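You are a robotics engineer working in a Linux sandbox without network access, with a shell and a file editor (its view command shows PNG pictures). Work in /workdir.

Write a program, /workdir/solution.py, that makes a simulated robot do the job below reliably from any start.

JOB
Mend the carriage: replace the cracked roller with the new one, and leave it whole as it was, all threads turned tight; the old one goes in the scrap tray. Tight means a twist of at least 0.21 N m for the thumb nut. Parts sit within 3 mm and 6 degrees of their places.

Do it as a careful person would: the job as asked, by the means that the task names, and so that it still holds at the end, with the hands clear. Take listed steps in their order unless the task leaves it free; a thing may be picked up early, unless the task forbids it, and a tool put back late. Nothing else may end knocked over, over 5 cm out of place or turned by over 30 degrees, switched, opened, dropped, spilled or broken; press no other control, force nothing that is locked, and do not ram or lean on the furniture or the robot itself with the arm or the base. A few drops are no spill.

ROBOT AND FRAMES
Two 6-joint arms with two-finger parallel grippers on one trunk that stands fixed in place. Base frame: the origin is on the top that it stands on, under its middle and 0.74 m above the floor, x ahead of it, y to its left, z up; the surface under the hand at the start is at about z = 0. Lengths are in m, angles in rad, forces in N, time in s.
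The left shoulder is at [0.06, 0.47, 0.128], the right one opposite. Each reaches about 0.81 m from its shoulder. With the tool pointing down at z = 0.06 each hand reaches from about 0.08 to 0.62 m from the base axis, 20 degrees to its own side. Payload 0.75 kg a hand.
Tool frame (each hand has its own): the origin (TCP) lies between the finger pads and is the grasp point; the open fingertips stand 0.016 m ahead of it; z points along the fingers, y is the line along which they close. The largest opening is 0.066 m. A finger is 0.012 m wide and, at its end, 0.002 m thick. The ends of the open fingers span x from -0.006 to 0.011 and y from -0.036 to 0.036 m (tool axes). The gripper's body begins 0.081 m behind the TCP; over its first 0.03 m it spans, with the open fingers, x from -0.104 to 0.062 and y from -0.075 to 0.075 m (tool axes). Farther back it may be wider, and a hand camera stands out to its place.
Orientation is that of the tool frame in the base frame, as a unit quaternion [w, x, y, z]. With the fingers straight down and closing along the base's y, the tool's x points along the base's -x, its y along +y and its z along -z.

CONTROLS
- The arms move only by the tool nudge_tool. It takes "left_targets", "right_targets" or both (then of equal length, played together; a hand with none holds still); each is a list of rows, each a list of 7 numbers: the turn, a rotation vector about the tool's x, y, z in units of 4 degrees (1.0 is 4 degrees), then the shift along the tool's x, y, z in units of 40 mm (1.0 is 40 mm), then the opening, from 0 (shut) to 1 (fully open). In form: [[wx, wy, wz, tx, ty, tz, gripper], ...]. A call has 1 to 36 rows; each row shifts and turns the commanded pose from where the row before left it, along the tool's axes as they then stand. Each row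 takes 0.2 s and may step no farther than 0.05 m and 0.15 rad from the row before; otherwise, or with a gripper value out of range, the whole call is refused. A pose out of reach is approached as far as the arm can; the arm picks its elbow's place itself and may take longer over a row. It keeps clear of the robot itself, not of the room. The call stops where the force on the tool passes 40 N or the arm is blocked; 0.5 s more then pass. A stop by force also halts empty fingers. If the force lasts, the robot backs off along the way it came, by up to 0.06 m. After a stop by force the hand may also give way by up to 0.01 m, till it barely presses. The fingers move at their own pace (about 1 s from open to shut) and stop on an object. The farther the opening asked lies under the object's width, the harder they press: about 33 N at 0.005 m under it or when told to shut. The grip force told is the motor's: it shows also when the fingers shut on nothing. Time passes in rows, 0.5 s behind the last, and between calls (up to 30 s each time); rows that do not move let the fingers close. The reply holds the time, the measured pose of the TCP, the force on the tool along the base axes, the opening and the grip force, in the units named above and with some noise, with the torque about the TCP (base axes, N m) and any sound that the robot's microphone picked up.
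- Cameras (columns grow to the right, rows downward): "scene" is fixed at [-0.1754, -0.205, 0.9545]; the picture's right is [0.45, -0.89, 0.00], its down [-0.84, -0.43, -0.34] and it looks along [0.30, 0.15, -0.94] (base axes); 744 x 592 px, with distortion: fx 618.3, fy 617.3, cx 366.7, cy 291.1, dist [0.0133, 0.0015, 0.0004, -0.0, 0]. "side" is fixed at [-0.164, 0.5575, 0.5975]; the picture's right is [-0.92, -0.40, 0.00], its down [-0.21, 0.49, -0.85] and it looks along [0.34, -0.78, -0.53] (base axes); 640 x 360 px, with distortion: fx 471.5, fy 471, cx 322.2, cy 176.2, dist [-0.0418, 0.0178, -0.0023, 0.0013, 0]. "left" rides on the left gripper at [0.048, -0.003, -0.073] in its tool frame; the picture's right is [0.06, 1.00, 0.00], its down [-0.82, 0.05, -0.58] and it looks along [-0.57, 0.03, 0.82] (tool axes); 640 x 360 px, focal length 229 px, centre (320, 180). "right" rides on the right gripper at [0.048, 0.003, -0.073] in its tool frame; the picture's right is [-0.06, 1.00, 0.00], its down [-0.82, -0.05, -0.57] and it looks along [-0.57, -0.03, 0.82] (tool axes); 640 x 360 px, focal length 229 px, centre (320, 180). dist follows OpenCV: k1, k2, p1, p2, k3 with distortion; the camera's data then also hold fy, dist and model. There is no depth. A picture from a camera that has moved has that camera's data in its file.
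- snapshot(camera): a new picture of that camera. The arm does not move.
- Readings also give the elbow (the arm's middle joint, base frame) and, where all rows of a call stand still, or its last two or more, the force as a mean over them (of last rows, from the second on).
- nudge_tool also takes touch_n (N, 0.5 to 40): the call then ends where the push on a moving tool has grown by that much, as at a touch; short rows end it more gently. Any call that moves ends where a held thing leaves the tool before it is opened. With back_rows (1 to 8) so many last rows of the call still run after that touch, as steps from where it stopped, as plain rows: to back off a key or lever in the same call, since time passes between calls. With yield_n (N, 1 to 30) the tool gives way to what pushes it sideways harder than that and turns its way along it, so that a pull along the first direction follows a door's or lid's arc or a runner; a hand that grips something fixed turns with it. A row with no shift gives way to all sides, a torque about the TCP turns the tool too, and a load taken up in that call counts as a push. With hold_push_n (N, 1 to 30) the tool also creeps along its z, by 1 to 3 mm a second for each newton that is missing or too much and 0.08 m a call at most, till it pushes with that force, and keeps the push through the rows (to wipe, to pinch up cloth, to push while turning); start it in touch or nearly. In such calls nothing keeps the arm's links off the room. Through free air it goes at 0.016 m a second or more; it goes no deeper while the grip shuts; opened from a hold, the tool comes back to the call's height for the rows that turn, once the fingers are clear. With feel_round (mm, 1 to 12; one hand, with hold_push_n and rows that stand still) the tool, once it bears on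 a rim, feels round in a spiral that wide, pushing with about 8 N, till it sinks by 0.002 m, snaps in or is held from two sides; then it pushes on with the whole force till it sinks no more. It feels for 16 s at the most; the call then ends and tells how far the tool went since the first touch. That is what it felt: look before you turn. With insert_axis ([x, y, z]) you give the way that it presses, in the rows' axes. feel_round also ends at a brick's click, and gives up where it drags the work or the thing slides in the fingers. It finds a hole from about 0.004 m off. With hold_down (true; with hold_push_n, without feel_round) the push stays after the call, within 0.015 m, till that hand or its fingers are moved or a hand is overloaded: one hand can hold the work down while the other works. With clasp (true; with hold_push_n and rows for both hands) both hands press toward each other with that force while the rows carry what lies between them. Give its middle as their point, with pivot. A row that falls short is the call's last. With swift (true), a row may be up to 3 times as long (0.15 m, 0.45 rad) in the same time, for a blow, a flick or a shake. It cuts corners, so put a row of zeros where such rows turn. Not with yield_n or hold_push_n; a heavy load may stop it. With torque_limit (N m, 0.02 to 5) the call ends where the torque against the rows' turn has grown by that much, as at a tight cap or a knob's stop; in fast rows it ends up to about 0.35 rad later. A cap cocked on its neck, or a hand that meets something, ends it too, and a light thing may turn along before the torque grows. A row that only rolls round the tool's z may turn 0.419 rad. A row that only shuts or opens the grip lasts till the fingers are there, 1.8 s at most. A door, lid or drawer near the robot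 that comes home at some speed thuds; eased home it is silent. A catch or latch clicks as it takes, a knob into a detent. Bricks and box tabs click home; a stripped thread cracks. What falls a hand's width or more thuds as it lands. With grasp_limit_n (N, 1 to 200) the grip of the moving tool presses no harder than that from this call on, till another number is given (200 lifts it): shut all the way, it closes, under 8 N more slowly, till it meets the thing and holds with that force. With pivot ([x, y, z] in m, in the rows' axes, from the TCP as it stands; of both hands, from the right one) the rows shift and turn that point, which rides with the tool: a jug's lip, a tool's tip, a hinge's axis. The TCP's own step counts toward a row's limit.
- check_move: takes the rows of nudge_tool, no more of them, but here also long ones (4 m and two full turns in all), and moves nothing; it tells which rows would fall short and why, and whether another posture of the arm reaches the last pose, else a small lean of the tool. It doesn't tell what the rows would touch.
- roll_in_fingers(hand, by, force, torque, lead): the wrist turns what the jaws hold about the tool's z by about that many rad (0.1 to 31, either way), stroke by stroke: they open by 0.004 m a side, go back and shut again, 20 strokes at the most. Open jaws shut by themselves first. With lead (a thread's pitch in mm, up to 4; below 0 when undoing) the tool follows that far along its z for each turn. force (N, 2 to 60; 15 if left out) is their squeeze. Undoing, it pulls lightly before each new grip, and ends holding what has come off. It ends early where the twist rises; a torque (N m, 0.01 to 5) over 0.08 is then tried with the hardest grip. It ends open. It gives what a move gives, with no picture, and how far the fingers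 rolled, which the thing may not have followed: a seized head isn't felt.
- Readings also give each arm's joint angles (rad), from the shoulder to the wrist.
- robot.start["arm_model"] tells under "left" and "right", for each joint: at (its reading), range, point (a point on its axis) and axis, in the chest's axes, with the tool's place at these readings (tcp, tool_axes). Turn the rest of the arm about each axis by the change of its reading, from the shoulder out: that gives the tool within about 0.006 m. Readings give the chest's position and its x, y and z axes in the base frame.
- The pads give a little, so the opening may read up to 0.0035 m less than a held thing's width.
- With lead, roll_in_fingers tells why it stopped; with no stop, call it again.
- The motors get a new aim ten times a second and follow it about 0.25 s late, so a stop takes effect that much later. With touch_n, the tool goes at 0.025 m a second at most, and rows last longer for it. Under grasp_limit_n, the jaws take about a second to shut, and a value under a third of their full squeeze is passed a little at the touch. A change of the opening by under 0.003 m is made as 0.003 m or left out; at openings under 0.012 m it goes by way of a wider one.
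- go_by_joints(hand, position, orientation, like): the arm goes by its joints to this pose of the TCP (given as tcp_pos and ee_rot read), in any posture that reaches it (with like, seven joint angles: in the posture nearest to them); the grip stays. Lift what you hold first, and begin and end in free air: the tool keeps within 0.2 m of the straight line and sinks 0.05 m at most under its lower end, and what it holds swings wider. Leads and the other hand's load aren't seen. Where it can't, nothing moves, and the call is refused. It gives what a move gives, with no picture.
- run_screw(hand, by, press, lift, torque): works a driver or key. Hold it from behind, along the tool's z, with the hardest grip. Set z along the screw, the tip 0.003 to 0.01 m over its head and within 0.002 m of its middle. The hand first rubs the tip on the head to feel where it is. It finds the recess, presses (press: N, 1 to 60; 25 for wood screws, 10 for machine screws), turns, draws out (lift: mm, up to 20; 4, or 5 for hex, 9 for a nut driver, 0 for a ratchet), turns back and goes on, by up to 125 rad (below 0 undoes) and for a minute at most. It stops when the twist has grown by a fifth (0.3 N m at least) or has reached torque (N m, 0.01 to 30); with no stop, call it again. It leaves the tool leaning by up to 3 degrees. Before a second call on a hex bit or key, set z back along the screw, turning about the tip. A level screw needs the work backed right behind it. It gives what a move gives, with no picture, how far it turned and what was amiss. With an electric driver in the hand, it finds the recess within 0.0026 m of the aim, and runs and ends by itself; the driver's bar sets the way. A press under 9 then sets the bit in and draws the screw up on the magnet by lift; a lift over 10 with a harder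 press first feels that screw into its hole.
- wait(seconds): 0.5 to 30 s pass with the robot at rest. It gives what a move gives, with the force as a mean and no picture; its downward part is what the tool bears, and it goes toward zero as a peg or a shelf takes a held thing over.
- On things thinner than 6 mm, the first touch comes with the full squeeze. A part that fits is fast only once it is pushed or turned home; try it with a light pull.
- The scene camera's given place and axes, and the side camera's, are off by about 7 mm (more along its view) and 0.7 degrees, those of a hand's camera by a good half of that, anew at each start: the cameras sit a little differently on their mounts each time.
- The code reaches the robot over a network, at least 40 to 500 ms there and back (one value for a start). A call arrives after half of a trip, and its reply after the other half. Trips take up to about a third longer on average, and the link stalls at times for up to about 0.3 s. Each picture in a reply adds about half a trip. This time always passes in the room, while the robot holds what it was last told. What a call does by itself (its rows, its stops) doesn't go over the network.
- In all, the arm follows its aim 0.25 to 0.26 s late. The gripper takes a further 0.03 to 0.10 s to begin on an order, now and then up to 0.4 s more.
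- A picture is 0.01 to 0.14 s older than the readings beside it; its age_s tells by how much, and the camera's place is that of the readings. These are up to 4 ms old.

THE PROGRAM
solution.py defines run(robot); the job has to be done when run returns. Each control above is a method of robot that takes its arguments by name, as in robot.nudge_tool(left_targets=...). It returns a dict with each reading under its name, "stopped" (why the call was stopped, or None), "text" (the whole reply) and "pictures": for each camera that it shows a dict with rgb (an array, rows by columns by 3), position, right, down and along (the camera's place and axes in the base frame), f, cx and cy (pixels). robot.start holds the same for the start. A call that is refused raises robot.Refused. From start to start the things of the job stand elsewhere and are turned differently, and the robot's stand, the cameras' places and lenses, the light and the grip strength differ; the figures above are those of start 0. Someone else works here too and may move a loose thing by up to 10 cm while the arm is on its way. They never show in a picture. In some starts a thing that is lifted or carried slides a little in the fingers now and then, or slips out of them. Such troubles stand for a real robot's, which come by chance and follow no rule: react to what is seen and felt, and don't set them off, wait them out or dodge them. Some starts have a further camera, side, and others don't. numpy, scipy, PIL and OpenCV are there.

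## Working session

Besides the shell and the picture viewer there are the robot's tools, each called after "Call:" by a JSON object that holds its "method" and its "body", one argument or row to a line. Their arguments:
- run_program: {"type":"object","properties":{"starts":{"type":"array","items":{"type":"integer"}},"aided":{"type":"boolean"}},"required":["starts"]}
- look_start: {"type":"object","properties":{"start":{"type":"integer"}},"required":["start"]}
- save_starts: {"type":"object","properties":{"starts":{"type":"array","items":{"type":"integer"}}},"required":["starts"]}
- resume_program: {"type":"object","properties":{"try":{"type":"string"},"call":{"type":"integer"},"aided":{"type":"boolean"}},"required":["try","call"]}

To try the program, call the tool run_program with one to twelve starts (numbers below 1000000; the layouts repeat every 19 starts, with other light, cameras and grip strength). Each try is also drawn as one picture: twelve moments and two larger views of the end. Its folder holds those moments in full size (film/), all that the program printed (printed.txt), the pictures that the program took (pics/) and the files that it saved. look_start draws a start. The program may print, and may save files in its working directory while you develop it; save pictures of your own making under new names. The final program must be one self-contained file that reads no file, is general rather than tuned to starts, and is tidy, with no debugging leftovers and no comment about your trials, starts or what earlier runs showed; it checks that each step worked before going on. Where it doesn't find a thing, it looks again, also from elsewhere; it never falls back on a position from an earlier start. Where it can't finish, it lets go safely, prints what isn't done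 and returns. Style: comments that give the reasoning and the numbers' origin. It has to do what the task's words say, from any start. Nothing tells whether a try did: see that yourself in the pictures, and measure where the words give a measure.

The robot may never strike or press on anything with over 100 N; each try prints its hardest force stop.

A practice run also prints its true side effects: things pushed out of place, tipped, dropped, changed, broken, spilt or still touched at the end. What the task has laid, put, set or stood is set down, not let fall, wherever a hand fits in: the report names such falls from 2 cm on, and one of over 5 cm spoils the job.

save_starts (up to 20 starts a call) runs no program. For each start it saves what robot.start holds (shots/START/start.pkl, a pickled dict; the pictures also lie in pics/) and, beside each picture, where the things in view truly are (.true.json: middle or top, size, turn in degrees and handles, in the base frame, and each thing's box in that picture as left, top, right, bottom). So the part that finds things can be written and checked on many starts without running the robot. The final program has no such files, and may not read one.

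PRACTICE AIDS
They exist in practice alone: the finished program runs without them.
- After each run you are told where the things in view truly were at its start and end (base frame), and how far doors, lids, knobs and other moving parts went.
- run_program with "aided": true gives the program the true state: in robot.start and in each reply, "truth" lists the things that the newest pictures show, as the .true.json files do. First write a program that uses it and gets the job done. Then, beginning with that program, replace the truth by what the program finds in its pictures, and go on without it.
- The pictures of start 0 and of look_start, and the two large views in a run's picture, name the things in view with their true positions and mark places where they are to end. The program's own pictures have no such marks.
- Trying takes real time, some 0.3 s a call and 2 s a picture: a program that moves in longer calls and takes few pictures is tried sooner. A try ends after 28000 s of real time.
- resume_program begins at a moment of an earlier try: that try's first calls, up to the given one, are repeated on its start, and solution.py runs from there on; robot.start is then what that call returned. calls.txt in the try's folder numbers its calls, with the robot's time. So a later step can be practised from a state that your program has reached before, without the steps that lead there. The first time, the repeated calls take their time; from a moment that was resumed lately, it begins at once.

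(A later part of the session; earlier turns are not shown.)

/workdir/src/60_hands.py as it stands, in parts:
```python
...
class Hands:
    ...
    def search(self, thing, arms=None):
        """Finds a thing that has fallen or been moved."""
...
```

```bash
cd /workdir && cat > dev/tries.py <<'E'
import re,glob,sys,numpy as np
np.set_printoptions(suppress=True,precision=1,linewidth=200)
V=lambda s:np.array(s.split(),float)
rows=[]
for log in sorted(glob.glob(sys.argv[1])):
    on=False
    for l in open(log):
        if re.search(r'\] [A-Z_]{4,}',l): on='THREAD_ON' in l; held=[]; mv=None; k=0; continue
        if not on: continue
        m=re.search(r'look (\w+) \[(.*?)\] tilt \[(.*?)\].*chassis \[(.*?)\]',l)
        if m: side=m[1]; ch=V(m[4]); tl=V(m[3])
        m=re.search(r'settle (\w+) in (\d+) off \[(.*?)\]',l)
        if m: so=V(m[3])
        m=re.search(r'move .*off \[(.*?)\] F \[(.*?)\]',l)
        if m and held: mv=(V(m[1]),V(m[2]),so)
        m=re.search(r'\[(\d+) .*held (.*?) \[(.*?)\] tilt \[(.*?)\].*true \[(.*?)\] tilt (\d+)',l)
        if m:
            held.append((V(m[3]),V(m[5])))
            if mv is not None:
                rows.append(dict(run=log.split('/')[-2],n=int(m[1]),name=m[2],side=side,ch=ch,pos=V(m[3]),true=V(m[5]),tt=int(m[6]),off=mv[0],F=mv[1],so=mv[2],k=k,tl=tl)); mv=None; k+=1
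if __name__=='__main__':
    for kind,top in (('buffer',61.5),('roller',32.5),('deck',61.5),('nut',64.5)):
        R=[r for r in rows if kind in r['name']]; first=[r for r in R if r['k']==0]
        print(kind,'first tries',len(first),'ok',sum(r['pos'][2]<top for r in first),'all',len(R),'ok',sum(r['pos'][2]<top for r in R))
    for r in rows:
        if sys.argv[2] in r['name'] and (len(sys.argv)<4 or sys.argv[3] in r['run']): print(r['run'][4:],r['n'],r['side'][0],r['k'],'ch',r['ch'],'so',r['so'][:2],'pos',r['pos'],'true',r['true'],r['tt'],'off',r['off'],'F',r['F'])
E
python3 dev/tries.py 'runs/01[125]_*/log.txt' buffer 015 | sed 's/  */ /g; s/\[ /[/g' | awk 'NR<=4 || !/start39/ || NR%3==0' | cut -c1-150 | head -90
```

```text
buffer first tries 54 ok 26 all 140 ok 51
roller first tries 29 ok 15 all 54 ok 28
deck first tries 28 ok 22 all 35 ok 28
nut first tries 58 ok 52 all 92 ok 64
start38 392 l 0 ch [0.5 -1.2] so [0.3 0.5] pos [0.3 69.5 58.8] true [0. 69. 59.] 1 off [0.4 -0.2 3.8] F [0. 2.8 12.5]
start38 424 r 0 ch [0.3 0.8] so [0.7 0.1] pos [0.8 -70.8 58.1] true [1. -71. 58.] 1 off [-0.8 -1.1 -0.3] F [-1. -0.1 0.5]
start39 496 l 2 ch [0.4 -1.5] so [-0.3 0.8] pos [2.2 67.4 63.8] true [2. 67. 64.] 1 off [1. -1.2 5.8] F [-1.7 3.4 11.8]
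start39 538 l 5 ch [0.4 -1.6] so [0.1 -0.4] pos [1.3 65.8 63.9] true [1. 66. 64.] 0 off [0.1 -0.6 5.7] F [-1.1 3.8 14.7]
start39 597 l 2 ch [0.4 -1.8] so [-0.4 -0.2] pos [0.5 68.3 62.3] true [1. 68. 63.] 1 off [-0.7 0.8 4.1] F [-1. 4.3 15.7]
start39 632 l 5 ch [0.4 -2.2] so [0. -0.2] pos [1.6 66.1 63.8] true [2. 66. 64.] 0 off [0.6 0. 6.1] F [-1.6 5.5 17.2]
start39 687 l 2 ch [0.4 -2.3] so [0.2 -0.4] pos [2.4 65.7 64. ] true [2. 66. 64.] 0 off [0.6 -1. 6.1] F [0.1 2.6 14.4]
start39 728 l 5 ch [0.1 -1.9] so [0.8 0.1] pos [1.2 66.2 64. ] true [1. 66. 64.] 0 off [0.2 -0.3 6.1] F [-1.1 2. 15.5]
start39 782 l 2 ch [0.1 -2.1] so [-0.4 0.2] pos [0.7 67.8 63.1] true [1. 68. 63.] 0 off [-0. 0.2 4.9] F [-2.9 6.2 20.7]
start39 810 l 5 ch [0.2 -2.3] so [-0.7 0.4] pos [-0.1 65.7 63.8] true [0. 66. 64.] 1 off [0.2 -0.6 6. ] F [-0.2 3.4 14.6]
start39 854 l 2 ch [0.3 -2. ] so [0. -0.4] pos [2.5 65.6 63.8] true [3. 66. 64.] 0 off [1.1 -1.1 5.8] F [-0.7 2.3 13.1]
start39 896 l 5 ch [0.3 -2.3] so [-0.3 0.2] pos [0.6 65. 64. ] true [1. 65. 64.] 1 off [0.7 -1.4 5.9] F [-1.5 3.6 16.2]
start39 946 l 2 ch [0.3 -2.4] so [0.6 0.4] pos [1.9 66.9 63.9] true [2. 67. 64.] 1 off [-0. -0.6 6. ] F [-2.5 4.5 17.7]
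start39 971 l 5 ch [0.1 -2.3] so [0.4 -0.4] pos [1.2 63.5 64. ] true [1. 64. 64.] 0 off [0.6 -2.1 6. ] F [-1.8 3.7 15.2]
start40 361 l 0 ch [0.8 -0.2] so [-0.3 -0. ] pos [1. 68.8 62.8] true [1. 69. 63.] 0 off [0.4 -1.6 4.6] F [-0.5 3.2 6.9]
start40 375 l 1 ch [0.9 -0.7] so [-0.7 -0.1] pos [0.7 68.7 62.7] true [1. 69. 63.] 0 off [0.5 -1.5 4.6] F [-0.5 3.2 14. ]
start40 388 l 2 ch [0.8 -1. ] so [0.5 -0.4] pos [2.1 69.4 62.9] true [2. 69. 63.] 1 off [-0.2 0. 4.9] F [-2.5 2.8 15.3]
start40 407 l 3 ch [0.8 -1.1] so [0.1 0.6] pos [1.4 67.4 64. ] true [1. 67. 64.] 1 off [1.4 -2.3 5.7] F [-2.2 3.7 15.7]
start40 418 l 4 ch [0.8 -1.2] so [0.1 -0.1] pos [0.7 70.6 56. ] true [1. 70. 56.] 1 off [0.1 0.1 -1.9] F [0.2 -1. 1.6]
start40 430 l 5 ch [0.8 -1.2] so [-0. 0.4] pos [0.4 69.2 62.5] true [0. 69. 62.] 1 off [-0.4 0.2 4.2] F [0.2 3.3 14.4]
start40 459 l 0 ch [0.8 -0.4] so [0.7 0.2] pos [0.2 71.3 56.4] true [0. 71. 57.] 1 off [-1.3 0.3 -1.6] F [-0.1 -1.2 -0.1]
start40 493 r 0 ch [0.4 1.5] so [-0.6 -0.7] pos [0. -68.5 62.2] true [0. -68. 62.] 0 off [0.6 0.7 4.2] F [0.3 0.7 9.8]
start40 509 r 1 ch [0.3 2. ] so [-0.7 -0.5] pos [-0.7 -69.5 57.3] true [0. -69. 57.] 1 off [-0.1 -0.9 -0.7] F [0.5 0.1 1. ]
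start40 517 r 2 ch [0.4 2.3] so [0.1 -0. ] pos [0.7 -69.2 57. ] true [1. -69. 57.] 0 off [-0.3 -1.4 -0.8] F [1.2 0.4 0.2]
start41 334 l 0 ch [-0. -1.1] so [-0.1 0.3] pos [-0.1 69.3 59. ] true [0. 69. 59.] 1 off [0.4 -0.2 0.5] F [0.9 -0.8 1.3]
start41 362 r 0 ch [0.1 0.8] so [0.8 -0. ] pos [2.4 -69.1 63.7] true [3. -69. 64.] 1 off [0.7 0.8 5.4] F [0. 0.5 7.8]
start41 375 r 1 ch [0. 1.2] so [0.3 0.7] pos [0.8 -69.5 58.2] true [1. -69. 58.] 0 off [-0.4 -0.6 0. ] F [0.9 -0.4 1.2]
start43 394 l 0 ch [0.2 -0.6] so [0.3 -0.1] pos [1.5 66. 64.4] true [1. 66. 64.] 1 off [0.9 -3. 6.5] F [-1. 2.7 14.8]
start43 406 l 1 ch [0.2 -1. ] so [-0.6 0.3] pos [0.8 65.9 64.5] true [1. 66. 64.] 1 off [1.2 -2.6 6.4] F [-0.7 3.4 13.4]
start43 417 l 2 ch [0.3 -1. ] so [0.3 -0. ] pos [2.5 66.2 64.2] true [2. 66. 64.] 1 off [0.8 -1.8 6.1] F [-1.7 2.8 13.5]
start43 426 l 3 ch [0.1 -1.3] so [-0.1 0.6] pos [-0.3 69.6 56.6] true [0. 69. 56.] 1 off [0.3 0.9 -1.3] F [-0.5 -0.4 0.5]
start43 455 r 0 ch [-0.1 1.2] so [0.6 0.2] pos [1.2 -67.7 63.2] true [2. -68. 64.] 1 off [0.4 1.1 4.9] F [-0.3 -0.8 12. ]
start43 463 r 1 ch [-0.2 2. ] so [-0.4 0. ] pos [-0.2 -69.3 57.1] true [0. -70. 57.] 0 off [-0.1 -1.5 -1.2] F [0.6 0.5 1.1]
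start45 320 l 0 ch [0.6 -0.3] so [0.1 0.6] pos [0.2 69. 62.5] true [0. 69. 63.] 0 off [-0.5 -1.7 4.7] F [-1.3 4.2 12.9]
start45 334 l 1 ch [0.6 -0.8] so [-0.5 -0.1] pos [0.7 69.6 56.9] true [1. 70. 57.] 0 off [0.3 -0.1 -1.2] F [-0.3 -1. 1.5]
start45 362 r 0 ch [0.4 1.5] so [-0.2 -0.1] pos [0.4 -68.6 58.9] true [1. -69. 59.] 0 off [0.5 -0.5 0.9] F [0. -0.2 1.1]
start47 327 l 0 ch [0.2 -1.1] so [-0.2 -0.1] pos [-0.4 68.7 62.6] true [0. 69. 63.] 1 off [-0.8 -0.5 4.7] F [-1.2 1.7 7.3]
start47 336 l 1 ch [0.4 -1.4] so [0. 0.] pos [0.2 70.8 54.9] true [0. 71. 55.] 2 off [-0.8 1.9 -2.8] F [0. 0.7 0.4]
start47 346 l 2 ch [0.3 -1.4] so [-0.1 -0.6] pos [0.7 67.7 63.3] true [1. 68. 63.] 1 off [-0.6 -0.6 5.8] F [-1.6 3.9 16.3]
start47 359 l 3 ch [0.4 -1.4] so [-0.4 0.5] pos [-0.4 68.7 62.5] true [0. 69. 63.] 1 off [-0. -0.7 4.7] F [0.4 3.9 11.3]
start47 367 l 4 ch [0.4 -1.6] so [-0.4 -0.1] pos [0.5 69.4 56.8] true [1. 69. 57.] 1 off [0.3 -0.5 -1. ] F [-0.3 -0.1 0.6]
start47 390 r 0 ch [0.3 0.8] so [-0.1 0.5] pos [0.7 -67.7 63.4] true [1. -68. 64.] 0 off [0.7 0.4 5.6] F [-0.8 -2.2 9.6]
start47 405 r 1 ch [0.4 1.1] so [0.8 1.1] pos [2.1 -64.1 64.2] true [2. -64. 64.] 1 off [1. 2.6 5.9] F [-0.8 -0.8 8.4]
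start47 421 r 2 ch [0.3 1.4] so [-0.3 0.8] pos [0.5 -68.3 63.1] true [1. -68. 63.] 1 off [-0.4 -0.7 5.2] F [0.2 -2. 13.4]
start47 438 r 3 ch [0.4 1.5] so [0.2 0. ] pos [-0.1 -68.9 62.3] true [0. -69. 62.] 1 off [0.3 -0.7 4.5] F [-1.3 -3.2 10.3]
start47 449 r 4 ch [0.4 1.8] so [-0.6 -0.4] pos [-0.2 -68. 62.9] true [0. -68. 63.] 0 off [0.2 -1.2 5. ] F [-0.8 -2.7 13.2]
start47 455 r 5 ch [0.4 2. ] so [-0.2 0.4] pos [0.8 -68.3 62.6] true [1. -68. 63.] 1 off [0.5 -0.4 4.8] F [-0.4 -2.5 12.9]
start47 493 r 0 ch [0.4 1.4] so [0.3 0.5] pos [0.5 -67.3 63.2] true [1. -67. 63.] 1 off [0.2 0.1 5.2] F [-1.2 -4.2 14.4]
start47 510 r 1 ch [0.4 1.9] so [-0.4 0.1] pos [0.9 -69. 57.3] true [1. -69. 57.] 1 off [0.9 -1. -0.5] F [-0.6 -0.1 1.4]
start50 367 r 0 ch [0.4 0.3] so [0.4 -0.4] pos [0.7 -71.1 57.5] true [1. -71. 57.] 1 off [-0.4 -0.1 -0.8] F [0.2 -0.2 2. ]
start52 384 r 0 ch [0.1 0.5] so [0.3 -0.8] pos [1.5 -69.3 62.5] true [2. -70. 63.] 2 off [0.4 1. 4.6] F [-2.8 -3. 15.3]
start52 395 r 1 ch [0.1 1. ] so [0.3 -0.5] pos [0.7 -68. 62.9] true [1. -68. 63.] 1 off [-0.4 1.2 5. ] F [-0.1 -2.5 13.1]
start52 401 r 2 ch [0.1 1.3] so [-0.2 0.1] pos [1.2 -68.2 62.8] true [1. -68. 63.] 1 off [-0.1 0.5 5. ] F [-1.2 -4.4 13.2]
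start52 409 r 3 ch [0. 1.5] so [0.2 0.5] pos [0.6 -68.3 62.8] true [1. -68. 63.] 0 off [0.7 -0.3 5.2] F [-2.6 -4.1 12.3]
start52 421 r 4 ch [0.1 1.7] so [0.2 -0.3] pos [1. -67.1 64.1] true [1. -67. 64.] 0 off [0.4 0.8 6.2] F [-1.3 -3.1 14.3]
start52 435 r 5 ch [0.1 1.6] so [-0.1 0.6] pos [0.5 -69.9 58.2] true [1. -70. 58.] 1 off [0. -1.1 0.5] F [-0.2 0.4 0.8]
start55 349 l 0 ch [0.5 -1.1] so [0.1 -0.3] pos [0.1 68.5 63.3] true [0. 68. 63.] 1 off [-0.3 -0.7 5.2] F [-0.1 2.9 7. ]
start55 358 l 1 ch [0.5 -1.5] so [0.1 0.1] pos [0.1 71.1 56.7] true [0. 71. 56.] 0 off [0. 2.6 -1.4] F [0.1 0.4 0. ]
start55 366 l 2 ch [0.3 -1.4] so [-0.5 0. ] pos [0. 66.8 64.4] true [0. 67. 64.] 0 off [-0. -1.4 6.3] F [0.2 1.7 11.3]
start55 380 l 3 ch [0.3 -1.5] so [-0.2 0.3] pos [-0.4 67.6 64.4] true [0. 68. 64.] 0 off [0.8 -1. 6.1] F [0.1 0.7 13.1]
start55 396 l 4 ch [0.3 -1.6] so [0.2 -0.9] pos [-0.6 69. 63.3] true [-1. 69. 63.] 0 off [-0.5 0.6 5.2] F [-0.7 4.1 11.8]
start55 412 l 5 ch [0.3 -1.6] so [0.2 0.3] pos [0. 66.6 64.5] true [0. 66. 64.] 0 off [-0.1 -1. 6.2] F [-1.3 2.6 14.9]
start55 451 l 0 ch [0.4 -1.2] so [0. -0.1] pos [0.2 65.1 64.4] true [0. 65. 64.] 1 off [0.4 -3.4 6.2] F [1. 1.4 11.7]
start55 466 l 1 ch [0.4 -1.6] so [0.6 0.4] pos [0.8 67.3 64.4] true [1. 67. 64.] 1 off [0.4 -1.3 6.3] F [-0.1 2.2 14. ]
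start55 483 l 2 ch [0.3 -1.7] so [-0.4 -0.5] pos [1. 67.4 64.4] true [1. 67. 64.] 1 off [0.5 -0.1 6.4] F [-1.6 3.1 14.3]
start55 495 l 3 ch [0.4 -1.9] so [0.6 0.2] pos [-1.9 68. 64.3] true [-2. 68. 64.] 0 off [-1.4 0.1 6.3] F [-0.1 3.6 14.5]
start55 507 l 4 ch [0.4 -1.9] so [0.7 -0.4] pos [-0.2 69.5 55.2] true [0. 69. 55.] 0 off [-0.6 0.9 -3. ] F [0.2 -0.4 0.2]
start55 535 r 0 ch [0.3 0.7] so [0.4 0.1] pos [2. -68.8 63.8] true [2. -69. 64.] 0 off [0.6 1.4 5.7] F [-1.6 -4.6 14.3]
start55 543 r 1 ch [0.3 1.2] so [0.4 -0.5] pos [0.8 -70.9 55.8] true [1. -71. 55.] 0 off [-0.6 -0.7 -2.4] F [-0.1 0.3 1.6]
start55 558 r 2 ch [0.3 1.4] so [0.1 -0.9] pos [0.9 -70.8 56.4] true [1. -70. 56.] 1 off [-1.4 -0.6 -1.5] F [-0.6 1.1 1.6]
start55 571 r 3 ch [0.4 1.3] so [-0.4 -0. ] pos [-0.1 -71.2 56.9] true [0. -71. 57.] 2 off [0.3 -1.5 -1.2] F [0. 0.1 0.9]
start55 586 r 4 ch [0.4 1.4] so [-0.4 -0.5] pos [0.7 -68.6 63. ] true [1. -68. 63.] 0 off [0.3 0.2 5. ] F [-0.9 -4. 15.9]
start55 602 r 5 ch [0.4 1.2] so [-0.2 0.7] pos [1.8 -68.9 63.5] true [2. -69. 63.] 1 off [0.9 0.5 5.3] F [-2.4 -2.6 10.4]
start64 374 l 0 ch [0.2 -0.6] so [-0.2 0.2] pos [-0.4 67.3 63. ] true [0. 67. 63.] 0 off [0.5 -2.2 4.8] F [-1.1 2.6 12.7]
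start64 407 r 0 ch [0.4 0.6] so [-0.2 -0. ] pos [0.2 -70.1 60.7] true [1. -70. 61.] 1 off [-0.2 0.3 2.8] F [0.5 0.2 1.1]
start69 359 l 0 ch [-0. -1.2] so [-0.1 -0.6] pos [-0. 69.1 57.7] true [0. 69. 57.] 1 off [0.8 -0.1 -0.5] F [0.3 0. 1.7]
start69 388 r 0 ch [-0.1 0.5] so [0.1 -0.5] pos [-0.1 -68.7 61.7] true [0. -68. 62.] 9 off [0.3 1.5 3.9] F [-0.8 0.6 6.9]
```

```bash
cd /workdir && python3 dev/tries.py 'runs/015_*/log.txt' roller | sed 's/  */ /g; s/\[ /[/g' | cut -c1-130 | tail -n +5; python3 dev/tries.py 'runs/015_*/log.txt' deck | sed 's/  */ /g; s/\[ /[/g' | cut -c1-130| tail -n +5; python3 dev/tries.py 'runs/015_*/log.txt' nut | sed 's/  */ /g; s/\[ /[/g' | cut -c1-130| tail -n +5; grep -l "feel_round" dev/*.py src_old1/* 2>/dev/null
```

```text
start38 319 r 0 ch [0.3 0.1] so [-0.1 0.7] pos [-23.1 -39.6 34.1] true [-23. -39. 34.] 2 off [-0.1 -0.2 4.9] F [-2.1 -0.6 7.8]
start38 328 r 1 ch [0.2 0.6] so [0.6 0.4] pos [-23.7 -40.3 28.9] true [-23. -40. 29.] 0 off [-1.4 -0.6 -0.3] F [0.4 2.1 1.9]
start39 311 r 0 ch [-0.1 0.5] so [0. 0.] pos [-24. -38.3 34.5] true [-23. -38. 35.] 2 off [-0. 0.8 5.4] F [-0.4 -1.9 10.4]
start39 328 r 1 ch [-0.1 0.7] so [0.2 -0.6] pos [-24. -39.3 33.4] true [-23. -39. 34.] 2 off [-0.1 0.1 3.9] F [-0.9 -3.5 6.1]
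start39 337 r 2 ch [0. 0.6] so [-0.3 0.2] pos [-23.1 -38.6 34.6] true [-23. -39. 35.] 2 off [0.3 0. 5.3] F [-0.4 -0.9 6.1]
start39 352 r 3 ch [-0. 0.8] so [0.6 0.3] pos [-22.9 -36.8 35.8] true [-22. -37. 36.] 2 off [1. 1.4 6.2] F [-1.6 -1.8 6.6]
start39 369 r 4 ch [0. 0.9] so [0.5 0.1] pos [-22.4 -36. 35.7] true [-22. -37. 36.] 2 off [0.8 1.2 6.4] F [-0.2 -2.5 13.1]
start39 388 r 5 ch [-0. 1.1] so [0.8 -0.1] pos [-23.3 -38.4 34.1] true [-23. -39. 34.] 2 off [-0.2 1.2 4.8] F [-1.5 -3.8 10.6]
start39 418 r 0 ch [0.1 0.9] so [0.2 -0.4] pos [-23.3 -37.9 34.7] true [-23. -38. 35.] 1 off [0.4 0.9 5.4] F [-1.2 -4.4 7.1]
start39 427 r 1 ch [0.1 1. ] so [-0.1 0.1] pos [-24.1 -39.8 28.3] true [-23. -40. 29.] 1 off [-0.3 -1. -0.6] F [-1.1 3.1 2.2]
start40 280 r 0 ch [0.2 0.8] so [-0.1 0.5] pos [-23.5 -36. 35.5] true [-23. -36. 36.] 3 off [0.7 2.3 6.8] F [-0.5 -1.6 6.5]
start40 285 r 1 ch [0.2 0.9] so [0. 0.5] pos [-23.9 -39.3 29.3] true [-23. -39. 30.] 1 off [-0.1 -0.4 0.6] F [-0.3 -0.6 -0.1]
start41 264 r 0 ch [-0.3 0.2] so [-0.2 -0.5] pos [-24.4 -40.4 28.8] true [-24. -40. 29.] 1 off [-0.6 0.4 -0.3] F [0.2 0.3 1.9]
start43 275 r 0 ch [-0.5 0.6] so [0.2 0.4] pos [-23.3 -36.2 35.5] true [-23. -36. 36.] 1 off [0.4 2.6 6.3] F [-1.3 -2.5 13.3]
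start43 284 r 1 ch [-0.5 0.7] so [-0.4 -0.2] pos [-24. -38.2 34.4] true [-23. -38. 35.] 2 off [-0. 1.4 5.3] F [-1.8 -4.5 8.1]
start43 291 r 2 ch [-0.5 1. ] so [-0.1 0.1] pos [-23.7 -38.3 34.1] true [-23. -39. 35.] 1 off [-1. 0.7 4.7] F [-1.3 -4.3 9.2]
start43 299 r 3 ch [-0.5 0.9] so [0.3 0. ] pos [-24.5 -38.7 33.5] true [-24. -39. 34.] 2 off [-0.2 0. 4.1] F [0.7 -3.3 8.2]
start43 309 r 4 ch [-0.4 1.2] so [0.4 -0.5] pos [-24. -37.8 34.1] true [-23. -38. 35.] 1 off [-0.6 0.1 5.2] F [-0.5 -4.4 7.9]
start43 322 r 5 ch [-0.5 1.1] so [0.3 0.3] pos [-24.2 -39.3 29.7] true [-23. -40. 30.] 1 off [-0.6 0.1 0.3] F [0.3 0.2 2.1]
start45 277 l 0 ch [0.6 -0.1] so [0.4 0.4] pos [-23.2 -40.1 31.7] true [-23. -40. 32.] 1 off [-0.9 -0.5 4.9] F [-1.6 3.1 6.4]
start47 254 r 0 ch [-0.1 0.3] so [0.1 0.7] pos [-23.9 -38.8 34.2] true [-23. -39. 35.] 2 off [0.3 -0.4 5.2] F [-1.9 -2.3 9.7]
start47 265 r 1 ch [-0.2 0.6] so [0.2 -0.7] pos [-24.4 -39.7 27.5] true [-24. -40. 28.] 1 off [-0.5 -0.2 -1.3] F [0.4 1.6 0.4]
start50 291 r 0 ch [0.2 0.3] so [-1.4 -0.3] pos [-24.3 -40.1 28.1] true [-24. -40. 29.] 1 off [0.6 0.2 -0.7] F [0.4 -0.6 1.4]
start52 293 r 0 ch [-0.2 -0.4] so [0.2 0.6] pos [-23.9 -40.5 27.9] true [-23. -41. 29.] 2 off [-0.6 -0.2 -0.7] F [-1.4 0.4 1.6]
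start55 284 r 0 ch [0.3 0.1] so [0.2 -0.6] pos [-21.1 -39.7 35.7] true [-21. -39. 36.] 2 off [1.5 1.5 6.6] F [-1.2 -2.7 14.4]
start55 296 r 1 ch [0.2 0.3] so [0. 0.5] pos [-23.7 -40.2 26.8] true [-23. -40. 27.] 1 off [-0.7 -0.2 -2. ] F [-0.5 0.8 1.2]
start64 290 l 0 ch [0.5 -1.2] so [-0.5 0.3] pos [-23.6 -41.4 34.4] true [-23. -41. 34.] 1 off [0.7 -0.5 5.2] F [-0.8 3.8 9.4]
start64 301 l 1 ch [0.5 -1.3] so [-0.4 0.1] pos [-23.2 -41. 34.1] true [-23. -41. 34.] 1 off [1.1 0.5 5.2] F [-1.7 2. 11.1]
start64 322 l 2 ch [0.4 -1.2] so [-0.4 0.7] pos [-23.7 -40.3 28.7] true [-23. -40. 29.] 1 off [-0.3 0.6 -0.4] F [-1. -1. 0.8]
start69 308 r 0 ch [-0.1 0. ] so [-0.5 -0.3] pos [-24.4 -40.7 28.5] true [-24. -41. 29.] 1 off [0.3 -0.2 -0.3] F [-0.4 0.2 0.7]
start38 355 l 0 ch [0.4 0.2] so [0.7 0.1] pos [0.5 -0.6 62.6] true [1. -1. 63.] 0 off [-0.3 -0.9 4.4] F [-2.2 3.7 8.3]
start38 370 l 1 ch [0.4 0.2] so [-0.7 0.3] pos [-0.3 -0.3 59. ] true [0. -1. 60.] 1 off [-0.2 -1. 0.7] F [-0.2 -0.2 0.2]
start39 455 l 0 ch [0.6 0.6] so [0.3 0.6] pos [0.9 -0.2 58.7] true [1. 0. 59.] 1 off [-0.1 -1.1 0.8] F [-0.2 -1. 1.1]
start40 331 l 0 ch [0.6 0.6] so [0.1 -0.1] pos [0.5 0.7 57.7] true [1. 1. 58.] 1 off [-0.3 0.1 -0.1] F [0.5 -0.5 0.3]
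start41 295 l 0 ch [0. 0.3] so [-0.3 -0.4] pos [0.6 -2.6 63.1] true [0. -3. 64.] 1 off [0.7 -2.3 5. ] F [-0.2 -0.1 7.3]
start41 308 l 1 ch [0.1 0.2] so [-0.1 0.4] pos [-0.3 1.5 56.5] true [0. 1. 57.] 0 off [-0.1 0.8 -1.6] F [0.6 -1.1 -0.1]
start43 354 l 0 ch [0.1 0.7] so [-0.4 0.7] pos [0.4 -1.7 64.9] true [1. -1. 66.] 1 off [0.9 -2.6 7.1] F [-0.6 -0.3 8.1]
start43 366 l 1 ch [0.2 0.7] so [-0.3 0.5] pos [-0. -0.2 59.4] true [0. 0. 60.] 1 off [0.2 -0.9 1.7] F [0. -1. -0.2]
start45 299 l 0 ch [0.5 0.6] so [-0.4 -0.2] pos [-0.2 1.4 56.7] true [0. 2. 58.] 0 off [-0.4 1.2 -0.9] F [-0.3 0.9 -0.6]
start47 293 l 0 ch [0. -0.2] so [0.1 -0.2] pos [0.7 -1. 61.9] true [1. -1. 62.] 1 off [0.3 -0.4 4.1] F [-1.3 -0.5 3.8]
start47 300 l 1 ch [0.3 0.1] so [0.3 -0.2] pos [0.2 0.1 58.2] true [0. 0. 59.] 1 off [-0.7 0.4 0.4] F [-1.1 0.1 0.1]
start50 322 l 0 ch [0.3 -0.1] so [0.2 -0.6] pos [0.7 -0.8 59.9] true [1. -1. 61.] 1 off [-0.1 -0.2 2.1] F [-0.3 1. 0.2]
start52 321 l 0 ch [0.4 -0. ] so [0.5 0.4] pos [-0.1 0.6 59.5] true [0. 1. 60.] 0 off [-0.8 0.5 1.5] F [-0.5 1.2 -1. ]
start55 325 l 0 ch [0.5 0.3] so [-0.1 -0.1] pos [0. -0.5 60.4] true [0. -1. 61.] 1 off [-0.5 -0.6 2.3] F [0.2 -0.7 -0.1]
start64 346 l 0 ch [0.3 -0.3] so [-0.3 0.5] pos [0.1 -1. 58.9] true [0. -1. 59.] 0 off [0.3 -0.8 1. ] F [1. 0.6 0.2]
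start69 336 l 0 ch [-0.1 -0.2] so [0.7 0.4] pos [0. -0.8 60.9] true [0. -1. 62.] 1 off [-0.3 -0.1 3.2] F [0.9 0.6 -0.6]
start38 455 r 0 ch [0.3 0.3] so [-0.6 -0.4] pos [0.8 -68.1 64.5] true [1. -68. 64.] 1 off [0.6 2.2 3.4] F [0. 1.2 1.2]
start38 490 r 0 ch [0.3 0.3] so [0.2 0.4] pos [0.8 -67.7 64.3] true [1. -68. 64.] 1 off [-0.2 1.6 3.1] F [0.2 0. 7.7]
start38 503 r 1 ch [0.4 1.1] so [-0.2 -0.2] pos [2.5 -68.5 64.3] true [3. -69. 64.] 1 off [1.7 0.9 2.9] F [-0.6 1.3 5. ]
start38 515 r 2 ch [0.5 1.5] so [0.4 -0.2] pos [0.2 -69.7 63.2] true [1. -70. 63.] 0 off [-1.8 -0.5 2.1] F [-0.5 0.1 6. ]
start38 590 l 0 ch [0.2 -0.2] so [-0.5 -0.4] pos [0.4 70.1 63.3] true [0. 70. 63.] 0 off [0.8 0.8 1.7] F [-1.4 2.1 12. ]
start40 545 r 0 ch [0.3 1.6] so [-0.1 -0.6] pos [0.3 -67.3 64.1] true [1. -67. 64.] 0 off [0.4 1.6 3.3] F [0.3 0.7 4.6]
start40 587 r 0 ch [-0.1 0.9] so [-0.2 -0.5] pos [-0.3 -70.4 63.2] true [0. -70. 63.] 1 off [0.7 -0.8 2.7] F [-0.8 -1.1 3.7]
start40 677 l 0 ch [-0.2 0.1] so [-0.5 0.2] pos [-0.1 70.7 63.1] true [0. 70. 63.] 0 off [-0.2 -0.5 2.1] F [-1.5 0.3 7. ]
start41 416 r 0 ch [0.4 0.2] so [-0.6 0.1] pos [0.4 -70.4 63.2] true [1. -70. 63.] 0 off [-0.1 -0.2 2.2] F [-1. 1.6 3.4]
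start41 493 l 0 ch [0.1 -0.2] so [0. -0.] pos [0.2 67.5 64.4] true [0. 67. 64.] 0 off [0.1 -1.9 3.5] F [-1.1 -0.8 8.2]
start41 508 l 1 ch [0.1 -0.3] so [0. 0.4] pos [0.7 67.7 64.3] true [1. 68. 64.] 1 off [0.6 -2.7 3.2] F [0.6 0.4 10.8]
start41 522 l 2 ch [0.3 -0.6] so [0.4 0.3] pos [0.2 70.2 63.4] true [0. 70. 63.] 0 off [-0.4 0.5 2. ] F [0. 2.3 11.4]
start43 491 r 0 ch [0.1 1.6] so [-0.6 -0.3] pos [-0.1 -69.6 63. ] true [0. -70. 63.] 0 off [0.1 -0.3 2.2] F [-2.4 -5.2 7.7]
start43 584 l 0 ch [-0. -0.1] so [-0.3 -0. ] pos [0.2 70.3 63.2] true [0. 70. 63.] 0 off [-0.3 0.6 2. ] F [-0.4 0.6 9. ]
start45 386 r 0 ch [0.6 1.4] so [-0.2 -0.3] pos [0.2 -69.7 63.6] true [1. -70. 63.] 0 off [0.7 -1.2 2.2] F [-2. -0.4 5.2]
start45 486 l 0 ch [-0.2 -0.4] so [-0.7 -0.1] pos [-0.3 70.7 63.2] true [0. 71. 63.] 0 off [-0.5 -0. 2.4] F [-2.4 1.9 12. ]
start47 536 r 0 ch [0.5 1.3] so [0.1 0.1] pos [0.2 -69.5 63.2] true [1. -69. 63.] 0 off [0.1 -1.6 2. ] F [-1.7 -4.3 8.6]
start47 627 l 0 ch [0. -0.9] so [-0.2 0.4] pos [0.5 69.8 63.3] true [0. 70. 63.] 0 off [-0.2 -0.3 2.4] F [-1.8 0.3 3.1]
start50 390 r 0 ch [0.1 0.6] so [-0.1 0.3] pos [-0.1 -70.1 63.4] true [0. -70. 63.] 0 off [-0.5 -0.3 2.2] F [-0.3 -1.5 8.6]
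start50 500 l 0 ch [-0.3 -0.6] so [-0.2 1.8] pos [-0.3 70.3 63.4] true [0. 70. 63.] 0 off [0.3 -0.9 2.7] F [-1.9 3.1 11.7]
start52 459 r 0 ch [0.3 0.8] so [-0.1 -0.3] pos [0.5 -70.1 63. ] true [1. -70. 63.] 0 off [0.2 -0. 2.3] F [-3.4 -1.5 7.2]
start52 549 l 0 ch [-0.2 -0.8] so [-0.7 0.4] pos [-0.3 67.3 63.7] true [0. 67. 64.] 1 off [0.8 -1.6 2.2] F [-0.6 1.1 1. ]
start52 557 l 1 ch [0. -0.7] so [0.1 0.1] pos [1. 67.3 64.1] true [1. 68. 64.] 2 off [1.4 -0.9 3.1] F [0.3 1.4 4.2]
start55 664 r 0 ch [0.3 0.9] so [0.1 1.2] pos [1.3 -68.4 64.3] true [2. -68. 64.] 1 off [0. 0.6 3. ] F [-1.7 -2.7 7.1]
start55 750 l 0 ch [-0. -0.5] so [-0.6 -0.1] pos [0.1 69.8 63.3] true [0. 70. 63.] 0 off [0.8 -0.5 2.2] F [-1.2 1.2 4.1]
start64 434 r 0 ch [0.5 0.4] so [-0.4 -0.1] pos [-0. -70.2 63. ] true [0. -70. 63.] 0 off [-0.3 0.4 2.3] F [0.1 0.3 8.2]
start64 542 l 0 ch [-0.5 -0.1] so [-0.3 0.4] pos [-0.7 70.2 63. ] true [0. 70. 63.] 0 off [0.3 0.1 2. ] F [-1. 2.6 13.6]
start69 423 r 0 ch [-0.3 1.3] so [-0.3 -0.1] pos [-0.8 -69.7 62.9] true [0. -70. 63.] 0 off [0.4 0. 2.1] F [-0.2 -2.5 3.2]
start69 547 l 0 ch [-0.6 -0.4] so [1. -0.1] pos [1.5 67.9 64.3] true [2. 68. 64.] 1 off [0.6 -2.3 3.3] F [0.8 0.7 5.3]
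start69 557 l 1 ch [-0.2 -0.5] so [-0.5 0.3] pos [-0.2 70.3 63.3] true [0. 70. 63.] 0 off [1.2 0.2 2.4] F [-1.9 1. 9.4]
```

```bash
cd /workdir; wc -l src/*.py dev/*.py; cat src/05_head.py src/10_geometry.py src/35_plan.py
```

```text
    11 src/05_head.py
    86 src/10_geometry.py
   106 src/20_picture.py
   370 src/30_shapes.py
    47 src/35_plan.py
   293 src/40_arm.py
   349 src/50_bench.py
   339 src/60_hands.py
   307 src/70_job.py
     9 src/80_run.py
    26 dev/ba1.py
    17 dev/bare.py
    20 dev/bare2.py
    56 dev/cases.py
    17 dev/collect.py
    15 dev/dark.py
   172 dev/devtools.py
     6 dev/ed.py
    21 dev/evalc.py
    40 dev/exp1.py
    34 dev/exp2.py
    19 dev/exp3.py
    55 dev/fake.py
    36 dev/fake_extra.py
    86 dev/fing1.py
    16 dev/fric1.py
    12 dev/fric2.py
    15 dev/fric3.py
    21 dev/hand1.py
    13 dev/init0.py
   102 dev/jig1.py
    35 dev/kin1.py
    17 dev/mast.py
    16 dev/mont.py
    22 dev/plan1.py
    10 dev/plan2.py
    12 dev/rep.py
    41 dev/shape1.py
    36 dev/shape2.py
    15 dev/showc.py
    16 dev/t1.py
    16 dev/t2.py
    18 dev/tight.py
    26 dev/tries.py
     8 dev/v.py
    15 dev/vis0.py
    60 dev/vis1.py
  3079 total
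"""Mends the carriage: changes its cracked roller and puts it together again.

The thumb nuts, the buffers and the deck come off and are parked on the top. The cracked roller
goes into the scrap tray and the new one onto its pin. Then deck, buffers and nuts go back, and
the nuts are turned tight.

The arms' readings are off by millimetres and degrees, far more than a stud forgives. So all work
is done in the frame of the jig that holds the carriage: each picture of a hand camera is fitted
to the jig's edges, which gives the hand's true pose, and to the edges of the part in question.
"""

import cv2
import numpy as np
from scipy.linalg import block_diag
from scipy.ndimage import gaussian_filter1d, uniform_filter1d
from scipy.spatial.transform import Rotation

MM = 0.001
DEG = np.pi / 180


# ---------------------------------------------------------------- rigid poses (4 x 4 matrices)

def pose(rotation=np.eye(3), position=(0, 0, 0)):
    matrix = np.eye(4)
    matrix[:3, :3] = rotation
    matrix[:3, 3] = position
    return matrix


def inverse(matrix):
    return pose(matrix[:3, :3].T, -matrix[:3, :3].T @ matrix[:3, 3])


def apply(matrix, points):
    return np.asarray(points) @ matrix[:3, :3].T + matrix[:3, 3]


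def twist(vector):
    """The pose for a rotation vector followed by a shift."""
    return pose(Rotation.from_rotvec(vector[:3]).as_matrix(), vector[3:6])


def untwist(matrix):
    return np.r_[Rotation.from_matrix(matrix[:3, :3]).as_rotvec(), matrix[:3, 3]]


def upright(x=0.0, y=0.0, z=0.0, yaw=0.0):
    return twist([0, 0, yaw, x, y, z])


def raised(matrix, height):
    return upright(z=height) @ matrix


def backed(tool, distance):
    return tool @ upright(z=-distance)


def pointing_down(x, y, z, yaw):
    """A tool pose with the fingers straight down; at yaw 0 they close along y."""
    return upright(x, y, z, yaw) @ np.diag([-1.0, 1, -1, 1])


def yaw_of(matrix):
    """The turn about the vertical, of an upright part or of a tool that points down."""
    return np.arctan2(-matrix[0, 1], matrix[1, 1])


def tilt_of(matrix):
    """The angle of a part's axis from straight up."""
    return np.arccos(np.clip(matrix[2, 2], -1, 1))


def lean_of(tool):
    """A tool's turn from straight down about the line along which its fingers close."""
    return np.arctan2(tool[2, 0], -tool[2, 2])


def wrapped(angle, period=2 * np.pi):
    return (angle + period / 2) % period - period / 2


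def nearest_rotation(matrix):
    left, _, right = np.linalg.svd(matrix)
    return left @ right


def derivative(function, at, step=1e-5):
    value = function(at)
    return np.column_stack([(function(at + step * unit) - value) / step for unit in np.eye(len(at))])


def grid(*axes):
    return np.stack(np.meshgrid(*axes, indexing="ij"), -1).reshape(-1, len(axes))


# ---------------------------------------------------------------- finding things from afar

class Plan:
    """A picture redrawn as seen from straight above: a square of a level plane round `centre`."""

    def __init__(self, picture, centre, half, z, cell=2 * MM):
        steps = np.arange(-half, half + cell / 2, cell)
        self.picture, self.cell = picture, cell
        self.points = grid(centre[0] + steps, centre[1] + steps, [z]).reshape(len(steps), -1, 3)
        local = apply(inverse(picture.camera), self.points)
        self.pixels = picture.pixels(local)
        # Far off the axis the distortion's formula folds back into the picture.
        ahead = np.linalg.norm(local[..., :2], axis=-1) < 1.7 * local[..., 2]
        self.seen = ahead & picture.covers(self.pixels) & (sample(picture.hidden, self.pixels) < 0.1)

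    def leave_out(self, shape, place, margin):
        """Counts as unseen what lies behind that shape."""
        points, eye = (apply(inverse(place), at) for at in (self.points.reshape(-1, 3), self.picture.camera[:3, 3]))
        self.seen &= ~shape.hides(points, eye, margin).reshape(self.seen.shape)

    def shows(self, stuff):
        return sample(self.picture.shows(stuff), self.pixels) * self.seen

    def mean(self, values, mask):
        """The mean under a mask round each cell; it fades where over 40 % of the mask is unseen."""
        kernel = (mask / mask.sum()).astype(np.float32)
        total, seen = (cv2.filter2D(image.astype(np.float32), -1, kernel, borderType=cv2.BORDER_CONSTANT)
                       for image in (values, self.seen))
        return total / np.maximum(seen, 0.6)

    def find(self, shape, allowed=True, yaws=None, on_top=True):
        """The best place for a shape, with a score from 0 to 1: its colour within, the top around."""
        colour, top = self.shows(shape.colour), self.shows("top")
        count = int((shape.extent + 25 * MM) / self.cell)
        steps = np.arange(-count, count + 1) * self.cell
        offsets = grid(steps, steps, [0]).reshape(len(steps), -1, 3)
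        if yaws is None:
            yaws = [0] if shape.round else np.arange(-90, 90, 4) * DEG
        best, place = 0.0, None
        for yaw in yaws:
            within, around = shape.bands(apply(upright(yaw=-yaw), offsets))
            contrast = self.mean(colour, within) - self.mean(colour, around)
            setting = self.mean(top, around) if on_top else 0.7 + 0.3 * self.mean(top, around)
            score = np.maximum(contrast, 0) * setting * (1 - self.mean(top, within)) * allowed
            if score.max() > best:
                best, place = score.max(), upright(*self.points.reshape(-1, 3)[score.argmax(), :2], 0, yaw)
        return place, best / shape.share
```

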